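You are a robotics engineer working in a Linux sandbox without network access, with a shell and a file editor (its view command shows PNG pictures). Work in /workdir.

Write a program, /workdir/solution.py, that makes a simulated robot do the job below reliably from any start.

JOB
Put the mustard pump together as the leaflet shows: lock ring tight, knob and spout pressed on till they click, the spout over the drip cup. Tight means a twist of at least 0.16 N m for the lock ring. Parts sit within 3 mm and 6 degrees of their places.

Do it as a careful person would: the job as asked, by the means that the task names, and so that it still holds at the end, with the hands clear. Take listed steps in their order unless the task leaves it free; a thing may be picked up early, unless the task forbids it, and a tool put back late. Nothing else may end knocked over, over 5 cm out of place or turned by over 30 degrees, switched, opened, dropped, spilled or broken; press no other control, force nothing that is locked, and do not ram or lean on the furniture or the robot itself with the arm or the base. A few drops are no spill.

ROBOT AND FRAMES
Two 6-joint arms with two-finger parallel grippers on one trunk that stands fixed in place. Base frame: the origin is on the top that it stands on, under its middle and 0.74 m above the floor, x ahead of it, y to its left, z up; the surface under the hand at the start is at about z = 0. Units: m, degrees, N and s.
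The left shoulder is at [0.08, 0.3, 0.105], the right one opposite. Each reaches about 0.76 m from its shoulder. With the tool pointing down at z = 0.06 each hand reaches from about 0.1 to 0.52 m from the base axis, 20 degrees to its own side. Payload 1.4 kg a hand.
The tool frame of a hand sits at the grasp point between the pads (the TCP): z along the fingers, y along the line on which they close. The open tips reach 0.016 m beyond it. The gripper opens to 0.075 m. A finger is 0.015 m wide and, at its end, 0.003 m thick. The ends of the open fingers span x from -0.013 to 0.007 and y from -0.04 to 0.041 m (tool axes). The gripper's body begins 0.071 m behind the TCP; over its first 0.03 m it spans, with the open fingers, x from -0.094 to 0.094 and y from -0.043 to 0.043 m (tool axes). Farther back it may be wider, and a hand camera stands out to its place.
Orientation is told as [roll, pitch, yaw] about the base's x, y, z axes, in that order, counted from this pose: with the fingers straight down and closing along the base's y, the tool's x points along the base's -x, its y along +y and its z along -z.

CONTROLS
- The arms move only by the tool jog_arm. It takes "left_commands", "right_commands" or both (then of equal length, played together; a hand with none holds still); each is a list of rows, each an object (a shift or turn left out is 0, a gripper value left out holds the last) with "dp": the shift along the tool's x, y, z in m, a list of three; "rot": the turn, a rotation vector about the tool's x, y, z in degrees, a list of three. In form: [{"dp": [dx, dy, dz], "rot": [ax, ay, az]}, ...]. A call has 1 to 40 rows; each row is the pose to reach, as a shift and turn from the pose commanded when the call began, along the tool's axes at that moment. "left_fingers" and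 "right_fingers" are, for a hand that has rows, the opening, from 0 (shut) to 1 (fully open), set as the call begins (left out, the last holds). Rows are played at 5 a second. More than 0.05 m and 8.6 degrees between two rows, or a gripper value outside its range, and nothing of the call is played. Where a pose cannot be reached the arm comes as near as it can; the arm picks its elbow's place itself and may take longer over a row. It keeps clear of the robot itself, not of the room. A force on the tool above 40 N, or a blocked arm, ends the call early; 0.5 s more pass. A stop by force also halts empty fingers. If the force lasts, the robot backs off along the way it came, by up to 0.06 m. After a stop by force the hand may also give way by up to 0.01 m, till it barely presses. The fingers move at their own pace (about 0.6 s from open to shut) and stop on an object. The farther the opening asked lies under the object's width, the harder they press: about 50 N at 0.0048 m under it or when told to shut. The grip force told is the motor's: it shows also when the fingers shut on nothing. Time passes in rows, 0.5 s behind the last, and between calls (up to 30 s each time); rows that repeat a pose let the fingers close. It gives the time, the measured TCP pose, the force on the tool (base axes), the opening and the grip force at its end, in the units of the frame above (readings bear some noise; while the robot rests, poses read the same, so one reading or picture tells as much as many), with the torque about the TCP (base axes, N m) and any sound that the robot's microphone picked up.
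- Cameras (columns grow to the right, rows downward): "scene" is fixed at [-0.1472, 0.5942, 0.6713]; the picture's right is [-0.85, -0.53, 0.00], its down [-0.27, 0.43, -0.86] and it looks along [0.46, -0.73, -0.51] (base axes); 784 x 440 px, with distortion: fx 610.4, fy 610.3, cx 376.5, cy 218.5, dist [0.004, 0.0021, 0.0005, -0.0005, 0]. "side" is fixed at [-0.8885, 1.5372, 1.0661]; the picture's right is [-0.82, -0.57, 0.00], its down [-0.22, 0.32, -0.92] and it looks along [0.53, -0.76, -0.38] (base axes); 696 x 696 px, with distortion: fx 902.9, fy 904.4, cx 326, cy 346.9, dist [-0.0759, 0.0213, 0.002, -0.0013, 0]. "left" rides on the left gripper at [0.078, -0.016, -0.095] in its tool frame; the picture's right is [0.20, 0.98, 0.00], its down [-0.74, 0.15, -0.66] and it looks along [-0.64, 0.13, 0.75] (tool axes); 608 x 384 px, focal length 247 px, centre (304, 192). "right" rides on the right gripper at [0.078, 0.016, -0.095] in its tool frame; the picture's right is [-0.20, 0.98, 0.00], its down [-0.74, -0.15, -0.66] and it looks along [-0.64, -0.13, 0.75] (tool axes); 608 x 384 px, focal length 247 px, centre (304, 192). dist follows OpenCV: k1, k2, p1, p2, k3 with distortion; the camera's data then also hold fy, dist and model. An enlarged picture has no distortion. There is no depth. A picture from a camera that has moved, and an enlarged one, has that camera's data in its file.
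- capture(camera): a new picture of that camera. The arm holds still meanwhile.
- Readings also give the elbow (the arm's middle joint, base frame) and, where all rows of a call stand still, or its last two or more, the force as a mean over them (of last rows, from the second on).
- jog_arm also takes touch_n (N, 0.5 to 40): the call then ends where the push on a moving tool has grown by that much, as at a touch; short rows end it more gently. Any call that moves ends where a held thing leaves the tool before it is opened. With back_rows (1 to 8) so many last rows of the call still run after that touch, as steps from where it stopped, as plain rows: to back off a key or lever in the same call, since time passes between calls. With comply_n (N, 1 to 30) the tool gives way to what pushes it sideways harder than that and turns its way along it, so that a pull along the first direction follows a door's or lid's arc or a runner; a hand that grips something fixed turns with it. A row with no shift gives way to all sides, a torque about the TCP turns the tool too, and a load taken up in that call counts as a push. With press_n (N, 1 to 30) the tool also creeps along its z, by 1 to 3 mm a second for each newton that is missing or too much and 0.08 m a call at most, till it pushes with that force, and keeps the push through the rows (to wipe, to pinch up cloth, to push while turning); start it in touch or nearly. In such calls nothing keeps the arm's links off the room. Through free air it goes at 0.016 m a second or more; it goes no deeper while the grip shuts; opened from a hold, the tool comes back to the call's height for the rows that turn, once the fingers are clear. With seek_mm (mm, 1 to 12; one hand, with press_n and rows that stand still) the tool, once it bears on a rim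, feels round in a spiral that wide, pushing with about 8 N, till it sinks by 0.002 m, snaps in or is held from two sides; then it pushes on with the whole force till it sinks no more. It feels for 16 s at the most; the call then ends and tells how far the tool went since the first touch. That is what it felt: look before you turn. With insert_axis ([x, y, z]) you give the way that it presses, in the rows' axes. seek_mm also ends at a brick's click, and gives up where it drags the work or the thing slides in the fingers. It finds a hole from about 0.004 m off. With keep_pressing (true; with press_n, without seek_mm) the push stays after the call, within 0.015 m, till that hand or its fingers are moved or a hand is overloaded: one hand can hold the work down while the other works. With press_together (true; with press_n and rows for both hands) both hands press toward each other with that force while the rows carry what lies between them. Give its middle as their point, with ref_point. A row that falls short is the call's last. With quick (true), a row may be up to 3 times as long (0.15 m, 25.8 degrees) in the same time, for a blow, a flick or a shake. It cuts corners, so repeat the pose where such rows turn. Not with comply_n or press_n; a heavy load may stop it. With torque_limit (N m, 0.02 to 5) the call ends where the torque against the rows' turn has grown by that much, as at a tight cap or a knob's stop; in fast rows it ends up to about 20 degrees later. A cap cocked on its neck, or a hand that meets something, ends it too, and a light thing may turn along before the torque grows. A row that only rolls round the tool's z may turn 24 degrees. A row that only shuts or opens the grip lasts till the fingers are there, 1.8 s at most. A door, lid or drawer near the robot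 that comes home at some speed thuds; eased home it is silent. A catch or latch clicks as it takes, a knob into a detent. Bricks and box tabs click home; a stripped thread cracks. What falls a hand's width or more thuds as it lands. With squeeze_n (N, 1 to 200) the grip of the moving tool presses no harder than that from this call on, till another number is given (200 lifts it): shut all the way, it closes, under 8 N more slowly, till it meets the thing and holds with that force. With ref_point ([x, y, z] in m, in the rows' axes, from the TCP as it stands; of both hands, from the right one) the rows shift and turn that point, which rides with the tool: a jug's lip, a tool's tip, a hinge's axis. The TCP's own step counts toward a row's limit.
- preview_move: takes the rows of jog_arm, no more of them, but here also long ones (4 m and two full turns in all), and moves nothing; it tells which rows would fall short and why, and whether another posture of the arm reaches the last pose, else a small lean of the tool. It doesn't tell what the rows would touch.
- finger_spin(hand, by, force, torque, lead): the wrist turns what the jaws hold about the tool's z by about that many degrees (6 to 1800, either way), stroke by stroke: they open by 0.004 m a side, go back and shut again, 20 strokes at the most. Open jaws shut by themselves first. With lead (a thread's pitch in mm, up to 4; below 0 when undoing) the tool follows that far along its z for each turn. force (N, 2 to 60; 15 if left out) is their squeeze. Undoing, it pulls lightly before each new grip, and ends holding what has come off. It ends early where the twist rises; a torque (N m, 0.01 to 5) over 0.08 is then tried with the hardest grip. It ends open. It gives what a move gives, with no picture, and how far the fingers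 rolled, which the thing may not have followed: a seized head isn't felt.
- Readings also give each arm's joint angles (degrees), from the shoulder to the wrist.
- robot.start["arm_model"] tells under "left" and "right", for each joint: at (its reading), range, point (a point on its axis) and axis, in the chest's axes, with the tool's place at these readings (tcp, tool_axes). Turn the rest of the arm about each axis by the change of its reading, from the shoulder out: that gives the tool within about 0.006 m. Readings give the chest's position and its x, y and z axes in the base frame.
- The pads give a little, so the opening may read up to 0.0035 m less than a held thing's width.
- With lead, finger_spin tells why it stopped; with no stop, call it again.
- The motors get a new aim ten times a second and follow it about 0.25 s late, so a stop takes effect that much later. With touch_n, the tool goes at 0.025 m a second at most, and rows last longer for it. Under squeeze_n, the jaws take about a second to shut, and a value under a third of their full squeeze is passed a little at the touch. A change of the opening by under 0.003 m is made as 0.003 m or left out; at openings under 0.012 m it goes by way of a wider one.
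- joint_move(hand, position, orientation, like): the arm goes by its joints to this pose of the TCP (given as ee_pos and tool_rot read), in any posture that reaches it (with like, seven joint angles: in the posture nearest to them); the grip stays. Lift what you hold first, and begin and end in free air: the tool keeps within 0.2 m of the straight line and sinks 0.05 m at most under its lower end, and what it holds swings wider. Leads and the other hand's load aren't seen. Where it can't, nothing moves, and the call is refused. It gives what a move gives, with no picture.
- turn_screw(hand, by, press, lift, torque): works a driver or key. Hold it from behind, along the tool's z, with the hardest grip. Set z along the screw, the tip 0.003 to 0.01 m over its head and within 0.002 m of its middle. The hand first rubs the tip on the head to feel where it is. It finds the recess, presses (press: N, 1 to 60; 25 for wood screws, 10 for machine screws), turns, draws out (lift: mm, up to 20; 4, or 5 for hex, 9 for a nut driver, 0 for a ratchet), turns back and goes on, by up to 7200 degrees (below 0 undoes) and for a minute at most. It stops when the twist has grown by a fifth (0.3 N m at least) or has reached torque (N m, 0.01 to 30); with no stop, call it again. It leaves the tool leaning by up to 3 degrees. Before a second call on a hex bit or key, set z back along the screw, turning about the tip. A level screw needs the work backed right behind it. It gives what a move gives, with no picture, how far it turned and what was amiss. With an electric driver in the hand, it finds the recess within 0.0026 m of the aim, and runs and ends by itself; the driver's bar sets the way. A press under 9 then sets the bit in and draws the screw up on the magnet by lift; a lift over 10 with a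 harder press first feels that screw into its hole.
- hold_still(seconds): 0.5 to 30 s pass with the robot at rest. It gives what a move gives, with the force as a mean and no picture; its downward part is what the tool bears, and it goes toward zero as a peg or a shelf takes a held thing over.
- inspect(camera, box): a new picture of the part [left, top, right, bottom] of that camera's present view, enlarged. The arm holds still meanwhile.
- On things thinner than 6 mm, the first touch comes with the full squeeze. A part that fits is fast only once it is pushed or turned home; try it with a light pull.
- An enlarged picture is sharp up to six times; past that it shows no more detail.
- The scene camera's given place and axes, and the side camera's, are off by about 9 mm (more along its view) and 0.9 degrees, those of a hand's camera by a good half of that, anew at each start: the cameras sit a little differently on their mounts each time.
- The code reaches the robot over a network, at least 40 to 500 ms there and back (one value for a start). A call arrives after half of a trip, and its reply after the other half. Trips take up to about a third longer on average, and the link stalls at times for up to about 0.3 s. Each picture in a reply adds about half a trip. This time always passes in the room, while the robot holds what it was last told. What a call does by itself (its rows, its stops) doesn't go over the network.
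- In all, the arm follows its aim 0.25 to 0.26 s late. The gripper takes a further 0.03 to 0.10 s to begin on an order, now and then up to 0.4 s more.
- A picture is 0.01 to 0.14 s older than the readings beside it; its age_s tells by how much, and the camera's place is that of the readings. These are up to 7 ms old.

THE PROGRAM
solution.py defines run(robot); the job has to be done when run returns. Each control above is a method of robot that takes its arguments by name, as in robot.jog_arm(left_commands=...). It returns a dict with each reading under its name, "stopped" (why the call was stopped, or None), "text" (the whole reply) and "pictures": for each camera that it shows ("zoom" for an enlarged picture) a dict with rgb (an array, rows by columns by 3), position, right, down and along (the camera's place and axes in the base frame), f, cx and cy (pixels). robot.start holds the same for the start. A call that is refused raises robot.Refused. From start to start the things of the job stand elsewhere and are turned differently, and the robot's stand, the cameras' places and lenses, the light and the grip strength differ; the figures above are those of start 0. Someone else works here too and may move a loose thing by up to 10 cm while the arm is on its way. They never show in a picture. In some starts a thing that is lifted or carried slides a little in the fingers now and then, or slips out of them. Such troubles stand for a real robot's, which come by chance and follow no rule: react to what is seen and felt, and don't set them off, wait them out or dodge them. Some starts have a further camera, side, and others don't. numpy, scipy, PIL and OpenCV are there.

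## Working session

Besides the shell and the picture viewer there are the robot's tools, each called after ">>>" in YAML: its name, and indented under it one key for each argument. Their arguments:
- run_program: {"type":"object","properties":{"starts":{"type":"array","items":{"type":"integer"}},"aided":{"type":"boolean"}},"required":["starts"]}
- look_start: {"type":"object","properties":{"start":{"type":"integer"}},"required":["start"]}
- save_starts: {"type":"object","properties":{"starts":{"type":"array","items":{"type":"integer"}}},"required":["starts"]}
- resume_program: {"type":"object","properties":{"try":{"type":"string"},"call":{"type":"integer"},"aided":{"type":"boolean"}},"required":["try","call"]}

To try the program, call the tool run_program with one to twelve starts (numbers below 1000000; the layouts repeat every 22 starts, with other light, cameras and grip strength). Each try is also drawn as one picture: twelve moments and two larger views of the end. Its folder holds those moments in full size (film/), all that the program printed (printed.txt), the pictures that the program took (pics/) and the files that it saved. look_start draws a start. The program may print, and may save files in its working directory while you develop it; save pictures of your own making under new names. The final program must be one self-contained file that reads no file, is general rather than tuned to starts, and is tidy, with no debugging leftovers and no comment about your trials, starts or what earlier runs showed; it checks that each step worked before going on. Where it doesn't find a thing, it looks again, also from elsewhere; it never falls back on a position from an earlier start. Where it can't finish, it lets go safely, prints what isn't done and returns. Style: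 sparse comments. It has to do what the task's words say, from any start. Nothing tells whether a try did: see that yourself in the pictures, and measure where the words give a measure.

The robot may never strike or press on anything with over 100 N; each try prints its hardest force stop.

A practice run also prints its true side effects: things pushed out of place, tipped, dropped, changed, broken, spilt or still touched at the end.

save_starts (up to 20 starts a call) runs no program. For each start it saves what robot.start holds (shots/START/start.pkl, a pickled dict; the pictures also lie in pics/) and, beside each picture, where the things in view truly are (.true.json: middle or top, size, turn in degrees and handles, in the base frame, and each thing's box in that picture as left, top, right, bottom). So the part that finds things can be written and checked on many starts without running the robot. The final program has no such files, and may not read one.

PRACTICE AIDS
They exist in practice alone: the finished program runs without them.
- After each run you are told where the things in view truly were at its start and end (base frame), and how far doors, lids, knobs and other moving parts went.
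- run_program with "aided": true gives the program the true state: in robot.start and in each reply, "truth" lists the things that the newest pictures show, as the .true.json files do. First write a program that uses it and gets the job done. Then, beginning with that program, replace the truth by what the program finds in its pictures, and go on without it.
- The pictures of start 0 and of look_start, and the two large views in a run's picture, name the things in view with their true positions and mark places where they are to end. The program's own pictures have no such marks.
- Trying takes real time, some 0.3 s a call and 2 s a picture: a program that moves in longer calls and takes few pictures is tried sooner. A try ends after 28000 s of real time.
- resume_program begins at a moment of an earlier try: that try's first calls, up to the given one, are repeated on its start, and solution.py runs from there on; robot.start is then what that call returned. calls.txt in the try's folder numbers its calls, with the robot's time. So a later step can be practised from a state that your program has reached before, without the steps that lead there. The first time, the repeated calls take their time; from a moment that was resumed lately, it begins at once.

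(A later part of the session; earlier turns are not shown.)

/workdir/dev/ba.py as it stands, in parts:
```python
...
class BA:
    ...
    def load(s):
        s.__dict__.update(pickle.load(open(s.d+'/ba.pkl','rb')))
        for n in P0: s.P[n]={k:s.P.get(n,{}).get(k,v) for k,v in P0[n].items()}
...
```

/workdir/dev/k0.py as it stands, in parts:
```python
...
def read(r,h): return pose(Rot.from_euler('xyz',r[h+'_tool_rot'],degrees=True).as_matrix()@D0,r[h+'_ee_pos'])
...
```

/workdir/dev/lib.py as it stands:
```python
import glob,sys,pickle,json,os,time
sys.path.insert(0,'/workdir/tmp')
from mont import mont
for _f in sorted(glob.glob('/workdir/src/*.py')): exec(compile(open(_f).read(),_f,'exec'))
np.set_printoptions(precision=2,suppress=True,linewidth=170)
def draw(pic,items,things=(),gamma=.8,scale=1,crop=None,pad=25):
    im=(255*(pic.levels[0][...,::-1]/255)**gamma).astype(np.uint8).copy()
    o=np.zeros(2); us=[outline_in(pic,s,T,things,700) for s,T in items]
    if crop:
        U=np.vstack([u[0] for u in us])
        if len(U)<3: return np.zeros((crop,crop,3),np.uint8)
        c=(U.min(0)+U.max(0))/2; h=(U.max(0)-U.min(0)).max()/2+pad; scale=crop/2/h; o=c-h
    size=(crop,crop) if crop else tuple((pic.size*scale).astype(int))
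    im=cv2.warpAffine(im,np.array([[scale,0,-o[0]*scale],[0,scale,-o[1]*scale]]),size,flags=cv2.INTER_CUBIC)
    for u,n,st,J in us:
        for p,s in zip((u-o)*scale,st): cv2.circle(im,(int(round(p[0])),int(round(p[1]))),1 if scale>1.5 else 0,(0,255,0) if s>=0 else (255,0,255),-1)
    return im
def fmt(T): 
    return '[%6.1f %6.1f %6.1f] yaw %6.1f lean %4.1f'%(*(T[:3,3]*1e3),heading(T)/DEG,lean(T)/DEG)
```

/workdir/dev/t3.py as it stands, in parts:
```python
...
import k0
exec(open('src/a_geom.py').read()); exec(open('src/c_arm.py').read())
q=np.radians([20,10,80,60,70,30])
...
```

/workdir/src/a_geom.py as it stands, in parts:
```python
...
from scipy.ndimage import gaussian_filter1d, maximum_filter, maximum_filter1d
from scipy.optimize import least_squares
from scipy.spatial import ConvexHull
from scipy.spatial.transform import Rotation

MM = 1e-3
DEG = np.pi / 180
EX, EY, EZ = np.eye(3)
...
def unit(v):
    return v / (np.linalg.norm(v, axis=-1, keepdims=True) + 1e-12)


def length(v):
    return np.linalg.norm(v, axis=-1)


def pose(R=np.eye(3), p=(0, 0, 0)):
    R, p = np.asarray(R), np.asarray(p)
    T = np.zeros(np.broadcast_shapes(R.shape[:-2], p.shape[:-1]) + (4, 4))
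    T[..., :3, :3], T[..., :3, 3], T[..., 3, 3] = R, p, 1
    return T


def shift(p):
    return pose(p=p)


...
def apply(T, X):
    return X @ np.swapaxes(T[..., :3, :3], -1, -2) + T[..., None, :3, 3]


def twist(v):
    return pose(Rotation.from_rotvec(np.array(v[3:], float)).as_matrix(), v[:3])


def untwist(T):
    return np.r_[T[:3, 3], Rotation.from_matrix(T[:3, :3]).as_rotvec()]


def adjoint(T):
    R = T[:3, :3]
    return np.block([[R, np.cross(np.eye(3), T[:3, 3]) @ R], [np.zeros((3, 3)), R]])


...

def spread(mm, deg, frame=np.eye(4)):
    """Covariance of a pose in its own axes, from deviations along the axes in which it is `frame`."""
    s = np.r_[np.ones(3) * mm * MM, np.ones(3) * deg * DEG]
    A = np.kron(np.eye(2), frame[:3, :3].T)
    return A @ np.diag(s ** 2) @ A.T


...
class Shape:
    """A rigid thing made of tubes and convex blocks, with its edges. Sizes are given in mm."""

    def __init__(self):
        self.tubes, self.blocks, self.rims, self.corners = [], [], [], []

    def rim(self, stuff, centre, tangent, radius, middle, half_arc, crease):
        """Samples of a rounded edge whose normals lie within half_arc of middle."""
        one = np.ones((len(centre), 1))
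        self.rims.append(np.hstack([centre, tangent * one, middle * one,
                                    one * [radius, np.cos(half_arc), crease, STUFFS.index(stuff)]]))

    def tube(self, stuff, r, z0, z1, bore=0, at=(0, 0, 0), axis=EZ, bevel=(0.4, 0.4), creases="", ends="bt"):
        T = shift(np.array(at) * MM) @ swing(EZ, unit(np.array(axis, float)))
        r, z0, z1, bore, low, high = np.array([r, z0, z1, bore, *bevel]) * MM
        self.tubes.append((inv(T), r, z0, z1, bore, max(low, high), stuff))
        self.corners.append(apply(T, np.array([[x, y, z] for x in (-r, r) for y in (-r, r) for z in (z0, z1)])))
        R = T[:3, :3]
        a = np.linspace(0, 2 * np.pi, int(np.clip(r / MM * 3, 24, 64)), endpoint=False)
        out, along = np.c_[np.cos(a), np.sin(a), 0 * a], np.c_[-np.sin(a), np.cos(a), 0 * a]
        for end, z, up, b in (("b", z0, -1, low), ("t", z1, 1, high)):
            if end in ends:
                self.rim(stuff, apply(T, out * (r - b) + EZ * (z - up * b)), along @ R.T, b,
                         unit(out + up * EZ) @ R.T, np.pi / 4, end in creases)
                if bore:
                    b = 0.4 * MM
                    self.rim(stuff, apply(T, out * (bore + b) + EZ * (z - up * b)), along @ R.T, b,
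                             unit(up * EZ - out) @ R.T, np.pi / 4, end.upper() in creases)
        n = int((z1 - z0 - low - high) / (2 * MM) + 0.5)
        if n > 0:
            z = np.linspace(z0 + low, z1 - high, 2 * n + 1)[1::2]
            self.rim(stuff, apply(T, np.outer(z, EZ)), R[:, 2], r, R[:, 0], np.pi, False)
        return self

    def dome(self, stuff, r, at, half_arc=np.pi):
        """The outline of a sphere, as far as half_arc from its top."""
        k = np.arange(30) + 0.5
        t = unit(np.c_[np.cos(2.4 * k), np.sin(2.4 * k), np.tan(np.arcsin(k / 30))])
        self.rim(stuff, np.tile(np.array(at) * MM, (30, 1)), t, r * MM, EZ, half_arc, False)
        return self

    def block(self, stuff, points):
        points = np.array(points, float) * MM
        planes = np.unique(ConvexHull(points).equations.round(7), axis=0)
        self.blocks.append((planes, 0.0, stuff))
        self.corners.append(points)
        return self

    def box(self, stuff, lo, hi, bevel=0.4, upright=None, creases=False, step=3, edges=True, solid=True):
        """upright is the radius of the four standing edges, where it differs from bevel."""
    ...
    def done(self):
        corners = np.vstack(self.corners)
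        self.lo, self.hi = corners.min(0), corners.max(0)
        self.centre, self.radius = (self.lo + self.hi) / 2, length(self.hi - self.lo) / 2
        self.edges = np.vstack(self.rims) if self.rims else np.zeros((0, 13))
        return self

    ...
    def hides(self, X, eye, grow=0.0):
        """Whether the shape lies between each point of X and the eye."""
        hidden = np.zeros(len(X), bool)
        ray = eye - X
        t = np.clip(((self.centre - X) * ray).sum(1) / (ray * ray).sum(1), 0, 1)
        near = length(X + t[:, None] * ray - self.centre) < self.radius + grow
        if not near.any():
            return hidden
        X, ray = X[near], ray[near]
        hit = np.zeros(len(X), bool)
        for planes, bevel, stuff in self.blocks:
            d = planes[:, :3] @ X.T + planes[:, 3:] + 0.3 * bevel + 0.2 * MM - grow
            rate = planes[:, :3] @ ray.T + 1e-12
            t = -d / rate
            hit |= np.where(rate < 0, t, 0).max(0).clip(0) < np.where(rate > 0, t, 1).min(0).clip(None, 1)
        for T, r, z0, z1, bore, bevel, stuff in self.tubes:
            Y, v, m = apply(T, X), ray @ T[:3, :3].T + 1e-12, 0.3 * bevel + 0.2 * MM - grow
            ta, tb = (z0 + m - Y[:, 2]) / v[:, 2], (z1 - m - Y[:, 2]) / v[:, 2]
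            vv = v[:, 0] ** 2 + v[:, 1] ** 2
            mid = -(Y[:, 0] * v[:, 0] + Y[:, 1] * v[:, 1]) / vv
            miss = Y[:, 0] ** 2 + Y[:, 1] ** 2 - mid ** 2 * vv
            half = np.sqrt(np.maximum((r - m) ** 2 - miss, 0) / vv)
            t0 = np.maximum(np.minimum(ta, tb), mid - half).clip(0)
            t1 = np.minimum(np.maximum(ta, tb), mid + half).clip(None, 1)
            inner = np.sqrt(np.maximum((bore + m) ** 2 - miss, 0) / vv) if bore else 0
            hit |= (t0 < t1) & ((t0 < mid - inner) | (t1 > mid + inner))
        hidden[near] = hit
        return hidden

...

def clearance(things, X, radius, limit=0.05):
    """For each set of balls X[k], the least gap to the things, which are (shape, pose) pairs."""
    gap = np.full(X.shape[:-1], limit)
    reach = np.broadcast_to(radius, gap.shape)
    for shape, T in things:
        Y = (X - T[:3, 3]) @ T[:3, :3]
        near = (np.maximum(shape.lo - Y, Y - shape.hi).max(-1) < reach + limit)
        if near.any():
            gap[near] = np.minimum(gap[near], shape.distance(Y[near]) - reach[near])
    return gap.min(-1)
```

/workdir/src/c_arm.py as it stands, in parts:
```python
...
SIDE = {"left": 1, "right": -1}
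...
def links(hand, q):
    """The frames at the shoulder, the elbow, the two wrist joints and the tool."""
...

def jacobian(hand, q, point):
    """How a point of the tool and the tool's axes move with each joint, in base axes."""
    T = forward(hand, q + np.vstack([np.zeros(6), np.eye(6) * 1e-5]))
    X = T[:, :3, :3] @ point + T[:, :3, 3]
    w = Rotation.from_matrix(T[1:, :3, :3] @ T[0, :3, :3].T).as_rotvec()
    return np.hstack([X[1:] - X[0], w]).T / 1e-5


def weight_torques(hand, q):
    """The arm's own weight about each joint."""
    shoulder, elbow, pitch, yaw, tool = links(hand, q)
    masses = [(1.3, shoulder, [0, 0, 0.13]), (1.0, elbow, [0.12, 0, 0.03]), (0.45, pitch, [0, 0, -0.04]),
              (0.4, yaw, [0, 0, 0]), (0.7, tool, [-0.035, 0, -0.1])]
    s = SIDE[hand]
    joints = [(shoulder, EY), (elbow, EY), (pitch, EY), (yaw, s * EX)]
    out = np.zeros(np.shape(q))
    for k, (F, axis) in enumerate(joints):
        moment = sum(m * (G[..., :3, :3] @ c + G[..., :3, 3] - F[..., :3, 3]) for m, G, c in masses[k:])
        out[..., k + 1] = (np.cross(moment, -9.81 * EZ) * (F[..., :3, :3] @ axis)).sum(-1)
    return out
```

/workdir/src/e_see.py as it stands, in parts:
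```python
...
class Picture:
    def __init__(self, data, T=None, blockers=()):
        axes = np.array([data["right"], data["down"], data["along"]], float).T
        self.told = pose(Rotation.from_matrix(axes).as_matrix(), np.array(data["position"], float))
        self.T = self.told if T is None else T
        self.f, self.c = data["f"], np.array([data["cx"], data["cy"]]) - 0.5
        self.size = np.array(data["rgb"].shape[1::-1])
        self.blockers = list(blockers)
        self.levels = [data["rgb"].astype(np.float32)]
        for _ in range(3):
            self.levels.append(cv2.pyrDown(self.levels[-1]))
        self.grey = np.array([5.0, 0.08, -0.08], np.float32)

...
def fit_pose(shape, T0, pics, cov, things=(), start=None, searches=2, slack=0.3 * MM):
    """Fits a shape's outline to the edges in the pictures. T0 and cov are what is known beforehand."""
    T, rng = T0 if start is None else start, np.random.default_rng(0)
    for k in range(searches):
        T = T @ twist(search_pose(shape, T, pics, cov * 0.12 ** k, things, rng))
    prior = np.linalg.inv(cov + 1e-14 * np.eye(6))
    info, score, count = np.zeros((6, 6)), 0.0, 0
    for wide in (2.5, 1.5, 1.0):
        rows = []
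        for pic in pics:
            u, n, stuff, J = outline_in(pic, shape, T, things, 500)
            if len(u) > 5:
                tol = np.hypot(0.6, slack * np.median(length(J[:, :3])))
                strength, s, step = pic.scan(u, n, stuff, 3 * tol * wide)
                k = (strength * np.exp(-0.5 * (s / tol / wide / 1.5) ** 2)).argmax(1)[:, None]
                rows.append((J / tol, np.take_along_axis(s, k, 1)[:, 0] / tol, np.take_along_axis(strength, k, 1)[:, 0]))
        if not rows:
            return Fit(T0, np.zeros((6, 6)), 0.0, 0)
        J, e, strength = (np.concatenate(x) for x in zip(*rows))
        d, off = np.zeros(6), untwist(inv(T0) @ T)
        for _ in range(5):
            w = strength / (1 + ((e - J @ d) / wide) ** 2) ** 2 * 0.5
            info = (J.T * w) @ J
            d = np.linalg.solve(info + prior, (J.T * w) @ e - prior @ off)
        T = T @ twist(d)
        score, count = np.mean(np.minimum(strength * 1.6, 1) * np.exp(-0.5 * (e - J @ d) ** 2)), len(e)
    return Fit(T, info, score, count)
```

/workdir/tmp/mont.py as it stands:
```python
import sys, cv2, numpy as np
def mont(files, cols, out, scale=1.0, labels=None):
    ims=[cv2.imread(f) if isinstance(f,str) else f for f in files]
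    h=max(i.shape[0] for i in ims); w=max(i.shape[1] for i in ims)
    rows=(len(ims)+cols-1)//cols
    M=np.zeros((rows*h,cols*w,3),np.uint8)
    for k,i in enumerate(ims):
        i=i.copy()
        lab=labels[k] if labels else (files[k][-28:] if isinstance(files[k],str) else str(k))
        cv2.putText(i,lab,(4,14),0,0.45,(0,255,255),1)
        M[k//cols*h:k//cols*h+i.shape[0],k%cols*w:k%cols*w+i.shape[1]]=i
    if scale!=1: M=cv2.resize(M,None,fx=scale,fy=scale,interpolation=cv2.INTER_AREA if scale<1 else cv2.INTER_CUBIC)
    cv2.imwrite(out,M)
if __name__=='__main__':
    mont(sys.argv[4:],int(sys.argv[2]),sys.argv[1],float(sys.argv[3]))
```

View /workdir/tmp/a.png

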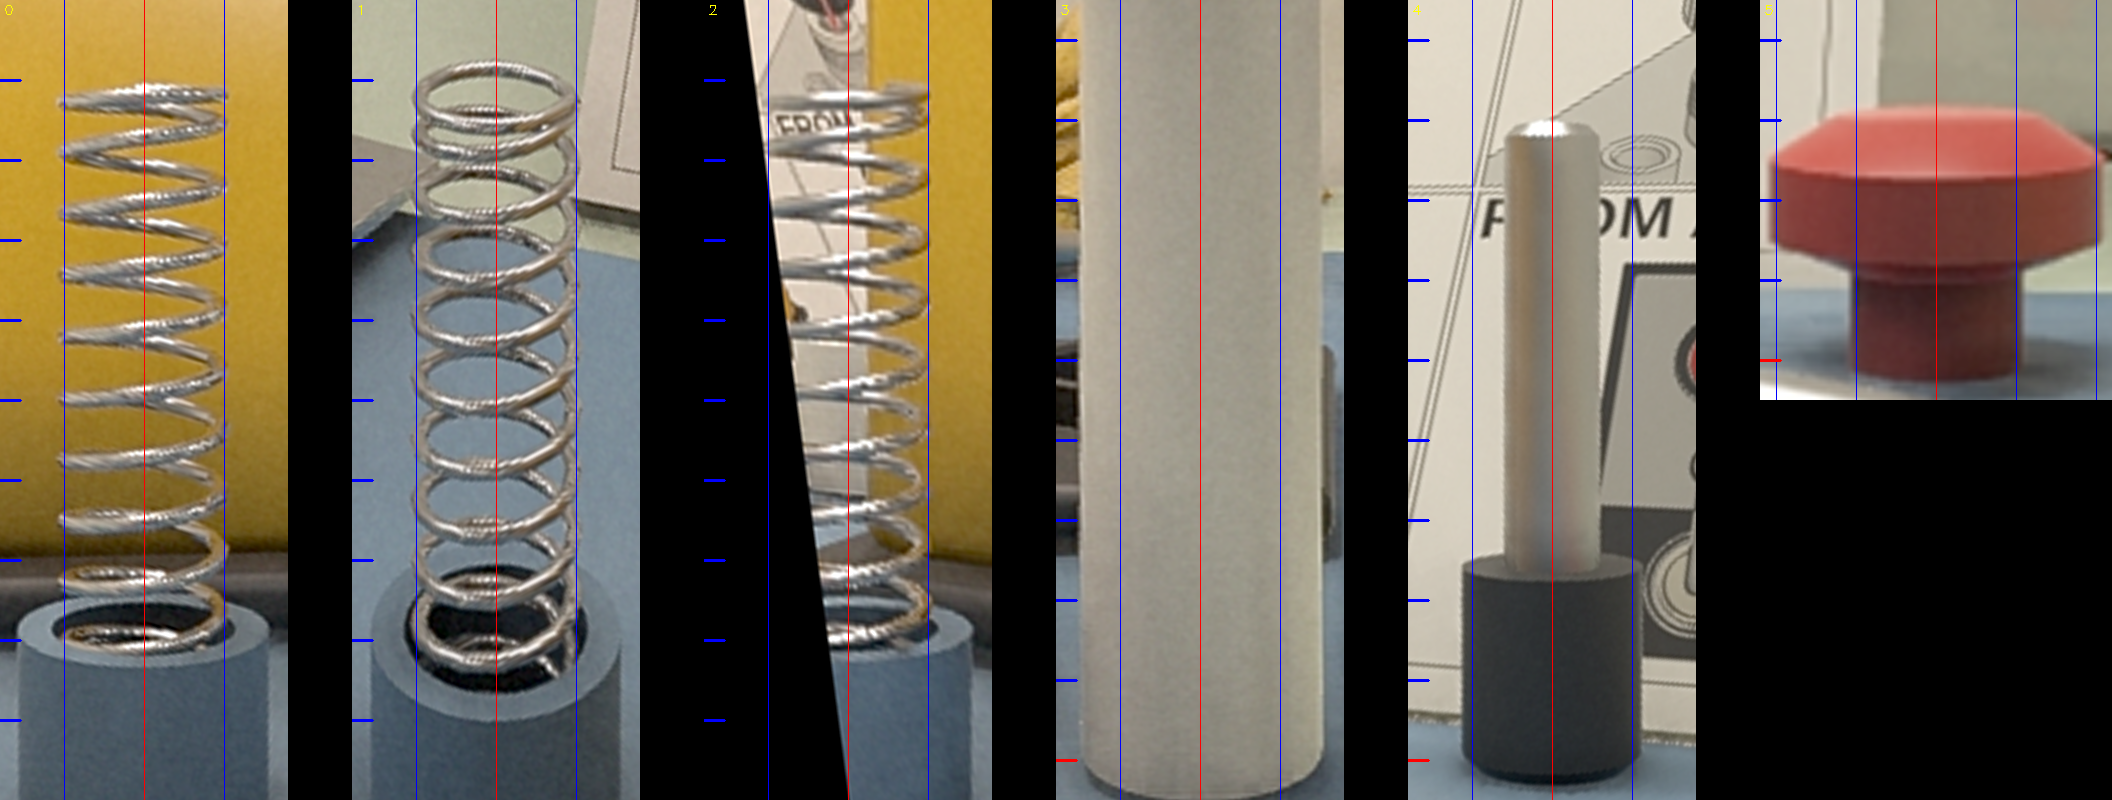

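```bash
cd /workdir && python - <<'E'
s=open('src/a_geom.py').read()
def rep(a,b):
    global s
    assert s.count(a)==1,a
    s=s.replace(a,b)
rep('''def twist(v):
    return pose(Rotation.from_rotvec(np.array(v[3:], float)).as_matrix(), v[:3])


def untwist(T):
    return np.r_[T[:3, 3], Rotation.from_matrix(T[:3, :3]).as_rotvec()]


def adjoint(T):
    R = T[:3, :3]
    return np.block([[R, np.cross(np.eye(3), T[:3, 3]) @ R], [np.zeros((3, 3)), R]])
''','''def twist(v):
    v = np.array(v, float)
    return pose(Rotation.from_rotvec(v[..., 3:].reshape(-1, 3)).as_matrix().reshape(v.shape[:-1] + (3, 3)), v[..., :3])


def untwist(T):
    rotation = Rotation.from_matrix(T[..., :3, :3].reshape(-1, 3, 3)).as_rotvec()
    return np.concatenate([T[..., :3, 3], rotation.reshape(T.shape[:-2] + (3,))], -1)
''')
rep('''def spread(mm, deg, frame=np.eye(4)):
    """Covariance of a pose in its own axes, from deviations along the axes in which it is `frame`."""
    s = np.r_[np.ones(3) * mm * MM, np.ones(3) * deg * DEG]
    A = np.kron(np.eye(2), frame[:3, :3].T)
    return A @ np.diag(s ** 2) @ A.T
''','''def spread(mm, deg, frame=np.eye(4), pivot=(0, 0, 0)):
    """Covariance of a pose in its own axes, from deviations along the axes in which it is `frame`.

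    The turns are about pivot, a point in its own axes."""
    s = np.r_[np.ones(3) * mm * MM, np.ones(3) * deg * DEG]
    A = np.kron(np.eye(2), frame[:3, :3].T)
    A[:3, 3:] = np.cross(np.eye(3), np.array(pivot, float)) @ A[3:, 3:]
    return A @ np.diag(s ** 2) @ A.T
''')
rep('''    def __init__(self):
        self.tubes, self.blocks, self.rims, self.corners = [], [], [], []
''','''    def __init__(self, opaque=True):
        self.tubes, self.blocks, self.rims, self.corners, self.opaque = [], [], [], [], opaque
''')
a=s.index('    def dome('); b=s.index('    def block(')
s=s[:a]+'''    def ball(self, stuff, r, at):
        k = np.arange(20) + 0.5
        tangents = unit(np.c_[np.cos(2.4 * k), np.sin(2.4 * k), np.tan(np.arcsin(k / 20))])
        self.rim(stuff, np.tile(np.array(at) * MM, (20, 1)), tangents, r * MM, EZ, np.pi, False)
        return self.tube(stuff, r, -r, r, at=at, bevel=(r, r), ends="")

    def wire(self, stuff, points, r=0.01, outward=EZ, half_arc=np.pi):
        points = np.array(points, float) * MM
        self.rim(stuff, (points[1:] + points[:-1]) / 2, unit(np.diff(points, axis=0)), r * MM, outward, half_arc, False)
        self.corners.append(points)
        return self

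'''+s[b:]
rep('''axis=EZ, bevel=(0.4, 0.4), creases="", ends="bt"):''','''axis=EZ, bevel=(0.1, 0.1), creases="", ends="bt", sides=True):''')
rep('''                    b = 0.4 * MM
''','''                    b = 0.1 * MM
''')
rep("        if n > 0:\n","        if n > 0 and sides:\n")
rep('''        self.edges = np.vstack(self.rims) if self.rims else np.zeros((0, 13))
''','''        self.edges = np.vstack(self.rims) if self.rims else np.zeros((0, 13))
''')
rep("        if not near.any():\n            return hidden","        if not (near.any() and self.opaque):\n            return hidden")
a=s.index('def clearance(')
s=s[:a]+'''class Cloud:
    """A thing made of balls: rows of centre and radius."""

    def __init__(self, balls):
        self.c, self.r = balls[:, :3], balls[:, 3]
        self.lo, self.hi = (self.c - self.r[:, None]).min(0), (self.c + self.r[:, None]).max(0)

    def distance(self, X):
        return (cdist(X, self.c) - self.r).min(1)

    def hides(self, X, eye, grow=0.0):
        ray, c = X - eye, self.c - eye
        far = (ray * ray).sum(1)[:, None]
        along = ray @ c.T
        t = np.clip(along / far, 0, 1)
        return (t * t * far - 2 * t * along + (c * c).sum(1) < (self.r + grow) ** 2).any(1)


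def moved(T, balls):
    X = apply(T, balls[:, :3])
    return np.concatenate([X, np.broadcast_to(balls[:, 3:], X.shape[:-1] + (1,))], -1)


def clearance(things, balls, limit=0.04):
    """For each set of balls, the least gap to the things, which are (shape, pose) pairs."""
    gap = np.full(len(balls), limit)
    middle = balls[:, ::4, :3].mean(1)
    extent = (length(balls[..., :3] - middle[:, None]) + balls[..., 3]).max(1) + limit
    beyond = lambda shape, Y: np.maximum(shape.lo - Y, Y - shape.hi).max(-1)
    for shape, T in things:
        sets = np.flatnonzero((beyond(shape, (middle - T[:3, 3]) @ T[:3, :3]) < extent) & (gap > -0.004))
        Y, r = (balls[sets, :, :3] - T[:3, 3]) @ T[:3, :3], balls[sets, :, 3]
        near = beyond(shape, Y) - r < gap[sets, None]
        if near.any():
            np.minimum.at(gap, sets[near.nonzero()[0]], shape.distance(Y[near]) - r[near])
    return gap
'''
rep('from scipy.optimize import least_squares\n','from scipy.sparse.csgraph import shortest_path\n')
rep('from scipy.spatial.transform','from scipy.spatial.distance import cdist\nfrom scipy.spatial.transform')
open('src/a_geom.py','w').write(s)

s=open('src/c_arm.py').read()
s=s[:s.index('\n\ndef weight_torques')]
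rep('''def jacobian(hand, q, point):
    """How a point of the tool and the tool's axes move with each joint, in base axes."""''','''def jacobian(hand, q, point=np.zeros(3)):
    """How a point of the tool and the tool's axes move with each joint, in base axes."""''')
open('src/c_arm.py','w').write(s)
E
cat > src/b_parts.py <<'E'


# ---------------------------------------------------------------- the things

STUFFS = ["white", "black", "red", "yellow", "blue", "steel", "other"]
NECK, SOCKET = np.array([18, 0, 0]), np.array([-42, 0, 0])
BALL_STAND, SPRING_HOLDER, SPOUT_HOLDER = (-85, -115, 0), (15, 125, 0), (45, -170, 0)


def make_board():
    s = Shape().box("blue", (-150, -300, 0), (150, 300, 12), bevel=5.4, upright=5, step=8)
    for at, r, bore, top in (((-85, 125, 0), 19.8, 15.4, 37), (SPRING_HOLDER, 15.5, 11.3, 34), (BALL_STAND, 8, 0, 23.8),
                             (SPOUT_HOLDER, 11, 6.7, 27.7), ((95, -120, 0), 15.7, 11.5, 22)):
        s.tube("blue", r, 12, top, bore, at, creases="tT")
    return s.done()


def make_well():
    s = Shape().box("yellow", (-65, -55, 12), (65, 55, 130), bevel=3.5, upright=9, step=4)
    s.box("black", (-145, -65, 0), (75, 65, 12), bevel=5.6, step=5)
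    return s.tube("black", 26.7, 12, 18, 22, (-105, 0, 0), creases="tT").done()


def make_lid():
    s = Shape().box("steel", (-67, -57, 8), (67, 57, 12), bevel=0.3, step=4)
    s.box("steel", (-59, -49, 0), (59, 49, 8), edges=False)
    s.tube("steel", 22, 12, 34, 17, NECK, creases="t")
    return s.tube("steel", 11.7, 12, 31, 8.8, SOCKET, creases="t").done()


def make_spring():
    a = np.linspace(-1.4, 11.7, 290)
    z = np.interp(a, [-1.4, -0.4, 0, 10.7, 11.7], [1, 2, 4.7, 86.6, 88.7])
    s = Shape(opaque=False).wire("steel", np.c_[9.6 * np.cos(2 * np.pi * a), 9.6 * np.sin(2 * np.pi * a), z], 0.9)
    return s.tube("steel", 10.5, 0, 90, ends="", sides=False).done()


def make_knob():
    s = Shape().tube("red", 11, 0, 13, ends="b").tube("red", 21, 16, 25, creases="t")
    s.tube("red", 16.5, 25, 28, ends="t", sides=False).tube("red", 12, 25, 31, ends="t", sides=False)
    return s.tube("red", 14, 13, 16, ends="", sides=False).done()


def make_spout():
    s = Shape().tube("steel", 6.4, 0, 15, bevel=(1.5, 0.1), ends="b").tube("steel", 11, 15, 20, creases="tb")
    bends = np.array([(0, 0, 20), (0, 0, 56), (-3.5, 0, 66), (-14, 0, 70.3), (-50, 0, 70.3), (-59.5, 0, 66.5),
                      (-63, 0, 57), (-63, 0, 43.5)])
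    for a, b in zip(bends, bends[1:]):
        s.tube("steel", 6.4, 0, length(b - a), at=a, axis=b - a, ends="t" * bool(b[2] < 50), creases="t")
    return s.done()


def slab(lo, hi):
    return Shape().box("other", lo, hi, edges=False).done()


BOARD, WELL = make_board(), make_well()
LEAFLET = Shape().block("other", [(x, y, z) for x, z in ((178, 0), (370, 270), (400, 0)) for y in (-250, 190)]).done()
WALL = slab((385, -1500, 0), (900, 1500, 1500))
TABLE = slab((-500, -1500, -100), (1200, 1500, 0))


class Part:
    """A loose part, modelled as it sits in the pump, with z up from its lower end.

    seat is its place in the well's frame and entry how far above that it first meets the pump.
    holds lists the round stretches that may be gripped, as centre, axis, width and a cost."""

    def __init__(self, name, shape, seat, entry, holds, squeeze, weight, round=True, stands=True):
        self.name, self.shape, self.seat, self.entry = name, shape, shift(np.array(seat) * MM), entry * MM
        self.holds, self.squeeze, self.weight, self.round, self.stands = holds, squeeze, weight, round, stands
        edges = shape.edges[np.linspace(0, len(shape.edges) - 1, 70).astype(int)]
        self.balls = np.vstack([edges[:, [0, 1, 2, 9]], np.r_[shape.centre, 0.003]])


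CUP = Part("drip cup", Shape().tube("white", 21, 0, 31.8, 17.2, creases="tT").done(),
           (-105, 0, 12), 6, [((0, 0, 24), EZ, 42, 0)], 20, 0.2)
LID = Part("lid", make_lid(), (0, 0, 122), 8, [(NECK + [0, 0, 28], EZ, 44, 0)], 200, 1.5, round=False)
BARREL = Part("barrel", Shape().tube("white", 15, 0, 120, bevel=(1.5, 0.1), ends="b")
              .tube("white", 21, 120, 128, 13.7, creases="t").done(),
              NECK + [0, 0, 36], 120, [((0, 0, 124), EZ, 42, 0), ((0, 0, 85), EZ, 30, 2)], 200, 0.6)
BALL = Part("ball", Shape().ball("black", 7, (0, 0, 7)).done(), NECK + [0, 0, 42], 122, [((0, 0, 7), EZ, 14, 0)],
            12, 0.1, stands=False)
SPRING = Part("spring", make_spring(), NECK + [0, 0, 52], 112, [((0, 0, 76), EZ, 21, 0)], 20, 0.1, stands=False)
PLUNGER = Part("plunger", Shape().tube("black", 11.1, 0, 24, bevel=(1.8, 0.1), creases="t")
               .tube("steel", 6, 24, 80, bevel=(0.1, 1.6), ends="t").done(),
               NECK + [0, 0, 140], 24, [((0, 0, 62), EZ, 12, 0), ((0, 0, 13), EZ, 22, 0)], 200, 0.4)
RING = Part("lock ring", Shape().tube("black", 28, 0, 23, 6.4, creases="tT").done(),
            NECK + [0, 0, 144], 76, [((0, 0, 17), EZ, 56, 0)], 200, 0.3)
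KNOB = Part("knob", make_knob(), NECK + [0, 0, 205], 15, [((0, 0, 21), EZ, 42, 0), ((0, 0, 6), EZ, 22, 1)], 200, 0.2)
SPOUT = Part("spout", make_spout(), SOCKET + [0, 0, 138], 15, [((0, 0, 44), EZ, 13, 0), ((-33, 0, 70.3), EX, 13, 6)],
             200, 0.5, round=False, stands=False)
PARTS = [CUP, LID, BARREL, BALL, SPRING, PLUNGER, RING, KNOB, SPOUT]
E
cat > src/d_hand.py <<'E'


def finger_thickness(z):
    return np.interp(z, [-70, -48, -13, 16], [24, 21, 6.4, 2.5])


def finger_back(z):
    return np.interp(z, [-70, -62, -52, -30, 13, 16], [-95, -95, -65, -44, -10, -7])


def make_finger(side):
    s = Shape()
    for lo, hi in ((-13, 16), (-48, -13), (-70, -48)):
        s.block("other", [(x, side * y, z) for z in (lo, hi) for x in (6.5, finger_back(z))
                          for y in (0, finger_thickness(z))])
    return s.done()


def make_open_fingers():
    """The lines of the open fingers that a hand's camera sees against the room."""
    s = Shape()
    corners = np.array([(4.7, 0, 15.8), (6.2, 1.85, 14), (6.6, 6.4, -13), (7, 20.7, -48), (-7, -0.5, 14.2), (-43.7, 1, -30)])
    for side in (1, -1):
        V = (corners + [0, 37.5, 0]) * [1, side, 1]
        for a, b, outward, n in ((1, 2, side * EY, 14), (2, 3, side * EY, 16), (4, 5, -EX, 20), (0, 1, EZ, 3),
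                                 (0, 4, unit(EZ - side * EY), 5)):
            s.wire("black", np.linspace(V[a], V[b], n + 1), outward=outward, half_arc=np.pi / 2)
    return s.done()


def finger_points():
    """Points on one finger: x, y from its pad, z, and the room that each should keep."""
    out = []
    for z in (16, 12, 7, 1, -6, -14, -23, -33, -44, -55, -66):
        for x in np.linspace(6, finger_back(z), int((6 - finger_back(z)) / (6 + (16 - z) * 0.16)) + 2):
            out += [(x, y, z, 0.3 + (16 - z) * 0.05) for y in (0, finger_thickness(z))]
    return np.array(out) * MM


FINGERS = {side: make_finger(side) for side in (1, -1)}
OPEN_FINGERS, FINGER_POINTS = make_open_fingers(), finger_points()
PALM = slab((-95, -46, -92), (7, 46, -66))
BODY_BALLS = np.array(
    [(x, y, -79, 18) for x in (-84, -58, -32, -6) for y in (-33, -11, 11, 33)]
    + [(-82, 0, -102, 22)] + [(-44, 0, z, 38) for z in (-110, -140, -170)]
    + [(x, 0, -119 + 0.1 * x, 14) for x in (0, 20, 40, 60)] + [(85, 0, -105, 24)], float) * MM
ROUGH_FINGER = np.array([(0, 1, 9, 10), (-7, 3, -6, 15), (-4, 7, -28, 15), (-27, 5, -26, 15), (-8, 10, -52, 20),
                         (-36, 10, -50, 20), (-62, 10, -62, 18)], float) * MM
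BASE = Shape().box("other", (-50, -100, 0), (50, 100, 15), edges=False).tube("other", 55, 0, 140, ends="").done()
MAST = Shape().tube("other", 52, 0, 70, ends="").tube("other", 35, 0, 700, axis=(-0.3, 0, 1), ends="").done()
FIXTURES = [(TABLE, np.eye(4)), (MAST, np.eye(4)), (BASE, shift([0.06, 0.3, 0])), (BASE, shift([0.06, -0.3, 0]))]


def finger_balls(gap, fine=True):
    one = (FINGER_POINTS if fine else ROUGH_FINGER) + [0, gap / 2, 0, 0]
    return np.vstack([one, one * [1, -1, 1, 1]])


def hand_balls(hand, gap, fine=True):
    body = BODY_BALLS.copy()
    body[-5:, 1] = -SIDE[hand] * np.linspace(0.004, 0.017, 5)
    return np.vstack([finger_balls(gap, fine), body])


def arm_balls(hand, q):
    shoulder, elbow, pitch, yaw, tool = links(hand, q)
    return np.concatenate([
        moved(shoulder, np.array([[0, 0, 0.14, 0.05], [0, 0, 0.2, 0.055], [0, 0, 0.26, 0.06]])),
        moved(elbow, np.array([[x, 0, 0.06, r] for x, r in ((0.03, 0.06), (0.09, 0.05), (0.15, 0.045), (0.2, 0.045))])),
        moved(pitch, np.array([[0, 0, 0, 0.052], [0.05, 0, -0.074, 0.045], [0.075, 0, -0.074, 0.045]]))], -2)
E
python - <<'E'
s=open('/workdir/src/e_see.py').read()
def rep(a,b):
    global s
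    assert s.count(a)==1,a
    s=s.replace(a,b)
rep('''        self.blockers = list(blockers)
''','''        self.blockers, self.data = list(blockers), data
''')
rep('''        score, count = np.mean(np.minimum(strength * 1.6, 1) * np.exp(-0.5 * (e - J @ d) ** 2)), len(e)
''','''        score, count = np.mean(np.minimum(strength * 1.6, 1) * np.exp(-0.5 * (e - J @ d) ** 2)), len(e)
''')
rep('''            w = strength / (1 + ((e - J @ d) / wide) ** 2) ** 2 * 0.5
''','''            w = strength / (1 + ((e - J @ d) / wide) ** 2) ** 2 * min(0.5, 40 * len(rows) / len(e))
''')
open('/workdir/src/e_see.py','w').write(s)
E
python dev/lib.py; python - <<'E'
exec(open('/workdir/dev/lib.py').read())
for p in PARTS: print(p.name,len(p.shape.edges),p.shape.lo*1e3,p.shape.hi*1e3)
print(len(hand_balls('left',.05)),len(hand_balls('left',.05,False)))
for s in (0,1,3,4,5,6,7,8,9,10,11,13,14,15,16,17,18,19,20,21):
    r=pickle.load(open(f'shots/{s}/start.pkl','rb')); print(s,*[np.array(r[h+'_ee_pos'])*100 for h in SIDE],*[np.round(np.array(r[h+'_joint angles'])[[0,1,3,4,5,6]]) for h in SIDE],r['pictures']['scene']['position']*100,'side' in r['pictures'])
E
```

```text
drip cup 268 [-21. -21.   0.] [21.  21.  31.8]
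lid 664 [-67. -57.   0.] [67. 57. 34.]
barrel 360 [-21. -21.   0.] [ 21.  21. 128.]
ball 20 [-7. -7.  0.] [ 7.  7. 14.]
spring 289 [-10.5 -10.5   0. ] [10.5 10.5 90. ]
plunger 128 [-11.1 -11.1   0. ] [11.1 11.1 80. ]
lock ring 267 [-28. -28.   0.] [28. 28. 23.]
knob 254 [-21. -21.   0.] [21. 21. 31.]
spout 187 [-69.4 -11.    0. ] [11.  11.  76.7]
249 39
0 [39.74 29.47 11.62] [ 16.16 -53.61  15.29] [ 0. 25. 76. 79. 89.  1.] [-59.   2.  96.  83.  89. -58.] [-14.72  59.42  67.13] True
1 [39.81 29.51 11.96] [ 29.3  -37.35  12.66] [ 0. 25. 76. 80. 90.  1.] [-15.   3. 101.  76.  89. -15.] [-41.23  65.28  92.5 ] True
3 [39.72 29.3  11.69] [ 39.73 -29.37  12.47] [ 1. 25. 76. 79. 89.  1.] [ 1. 25. 74. 82. 89.  1.] [13.31 49.48 91.68] True
4 [39.68 29.49 12.18] [ 15.83 -53.84  12.79] [ 0. 25. 75. 80. 89.  1.] [-59.   2. 102.  77.  91. -58.] [-18.3   45.29  82.87] True
5 [39.69 29.5  12.4 ] [ 15.82 -53.77  12.91] [ 0. 25. 74. 81. 90.  1.] [-59.   2. 102.  77.  91. -58.] [-14.06  50.23 122.96] True
6 [39.81 29.41 11.72] [ 39.78 -29.42  12.54] [ 1. 25. 76. 79. 89.  1.] [ 0. 25. 74. 82. 89.  1.] [-18.99  37.67  87.93] True
7 [39.72 29.38 11.76] [ 39.75 -29.46  12.5 ] [ 1. 25. 76. 80. 90.  1.] [ 0. 25. 74. 82. 90.  1.] [ 67.5   86.24 151.42] True
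8 [39.81 29.45 11.91] [ 29.3  -37.4   12.65] [ 0. 25. 76. 80. 89.  1.] [-15.   3. 101.  76.  89. -15.] [46.43 56.33 82.11] True
9 [39.86 29.43 13.14] [ 40.   -29.5   12.83] [ 1. 25. 73. 82. 89.  1.] [ 0. 25. 73. 81. 89.  0.] [-11.66  44.69  84.25] True
10 [39.76 29.42 12.7 ] [ 39.97 -29.94  12.02] [ 0. 25. 74. 82. 89.  1.] [ 0. 25. 75. 80. 91.  1.] [-22.74  55.53  72.95] True
11 [39.75 29.45 11.95] [ 29.3  -37.42  12.66] [ 1. 25. 76. 80. 89.  1.] [-15.   3. 101.  76.  90. -15.] [-38.49  90.68 138.06] True
13 [39.77 29.43 12.  ] [ 16.07 -54.78  12.55] [ 0. 25. 75. 80. 89.  1.] [-60.   3. 101.  75.  90. -59.] [-44.82  53.34 105.67] True
14 [39.68 29.4  11.71] [ 39.76 -29.48  12.47] [ 0. 25. 76. 79. 89.  1.] [ 0. 25. 74. 82. 89.  1.] [-27.62  41.92  67.45] True
15 [39.75 29.4  12.08] [ 15.81 -53.82  12.9 ] [ 1. 25. 75. 80. 89.  1.] [-59.   2. 102.  77.  90. -58.] [ -1.18  36.86 102.05] True
16 [39.72 29.38 10.64] [ 39.82 -29.46  12.6 ] [ 1. 25. 79. 77. 89.  1.] [ 1. 25. 74. 82. 89.  0.] [-44.59  63.97  93.95] True
17 [39.75 29.35 11.7 ] [ 39.81 -29.48  12.45] [ 1. 25. 76. 79. 89.  1.] [ 0. 25. 74. 82. 90.  1.] [ 40.38 -17.97 108.68] True
18 [39.77 29.48 12.35] [ 15.86 -53.74  12.92] [ 0. 25. 74. 81. 89.  1.] [-59.   2. 102.  77.  90. -58.] [-35.15  75.95 149.3 ] True
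19 [39.64 29.46 12.01] [ 29.3  -37.33  12.64] [ 0. 25. 76. 80. 89.  1.] [-15.   3. 101.  76.  89. -15.] [-0.42 32.72 92.93] True
20 [39.73 29.41 11.29] [ 39.85 -29.53  12.42] [ 0. 25. 77. 78. 89.  1.] [ 0. 25. 74. 82. 90.  0.] [ -0.96  58.44 117.78] True
21 [39.77 29.37 11.93] [ 29.24 -37.33  12.64] [ 1. 25. 76. 80. 89.  1.] [-15.   3. 101.  76.  89. -15.] [ 5.91 39.89 90.14] True
```

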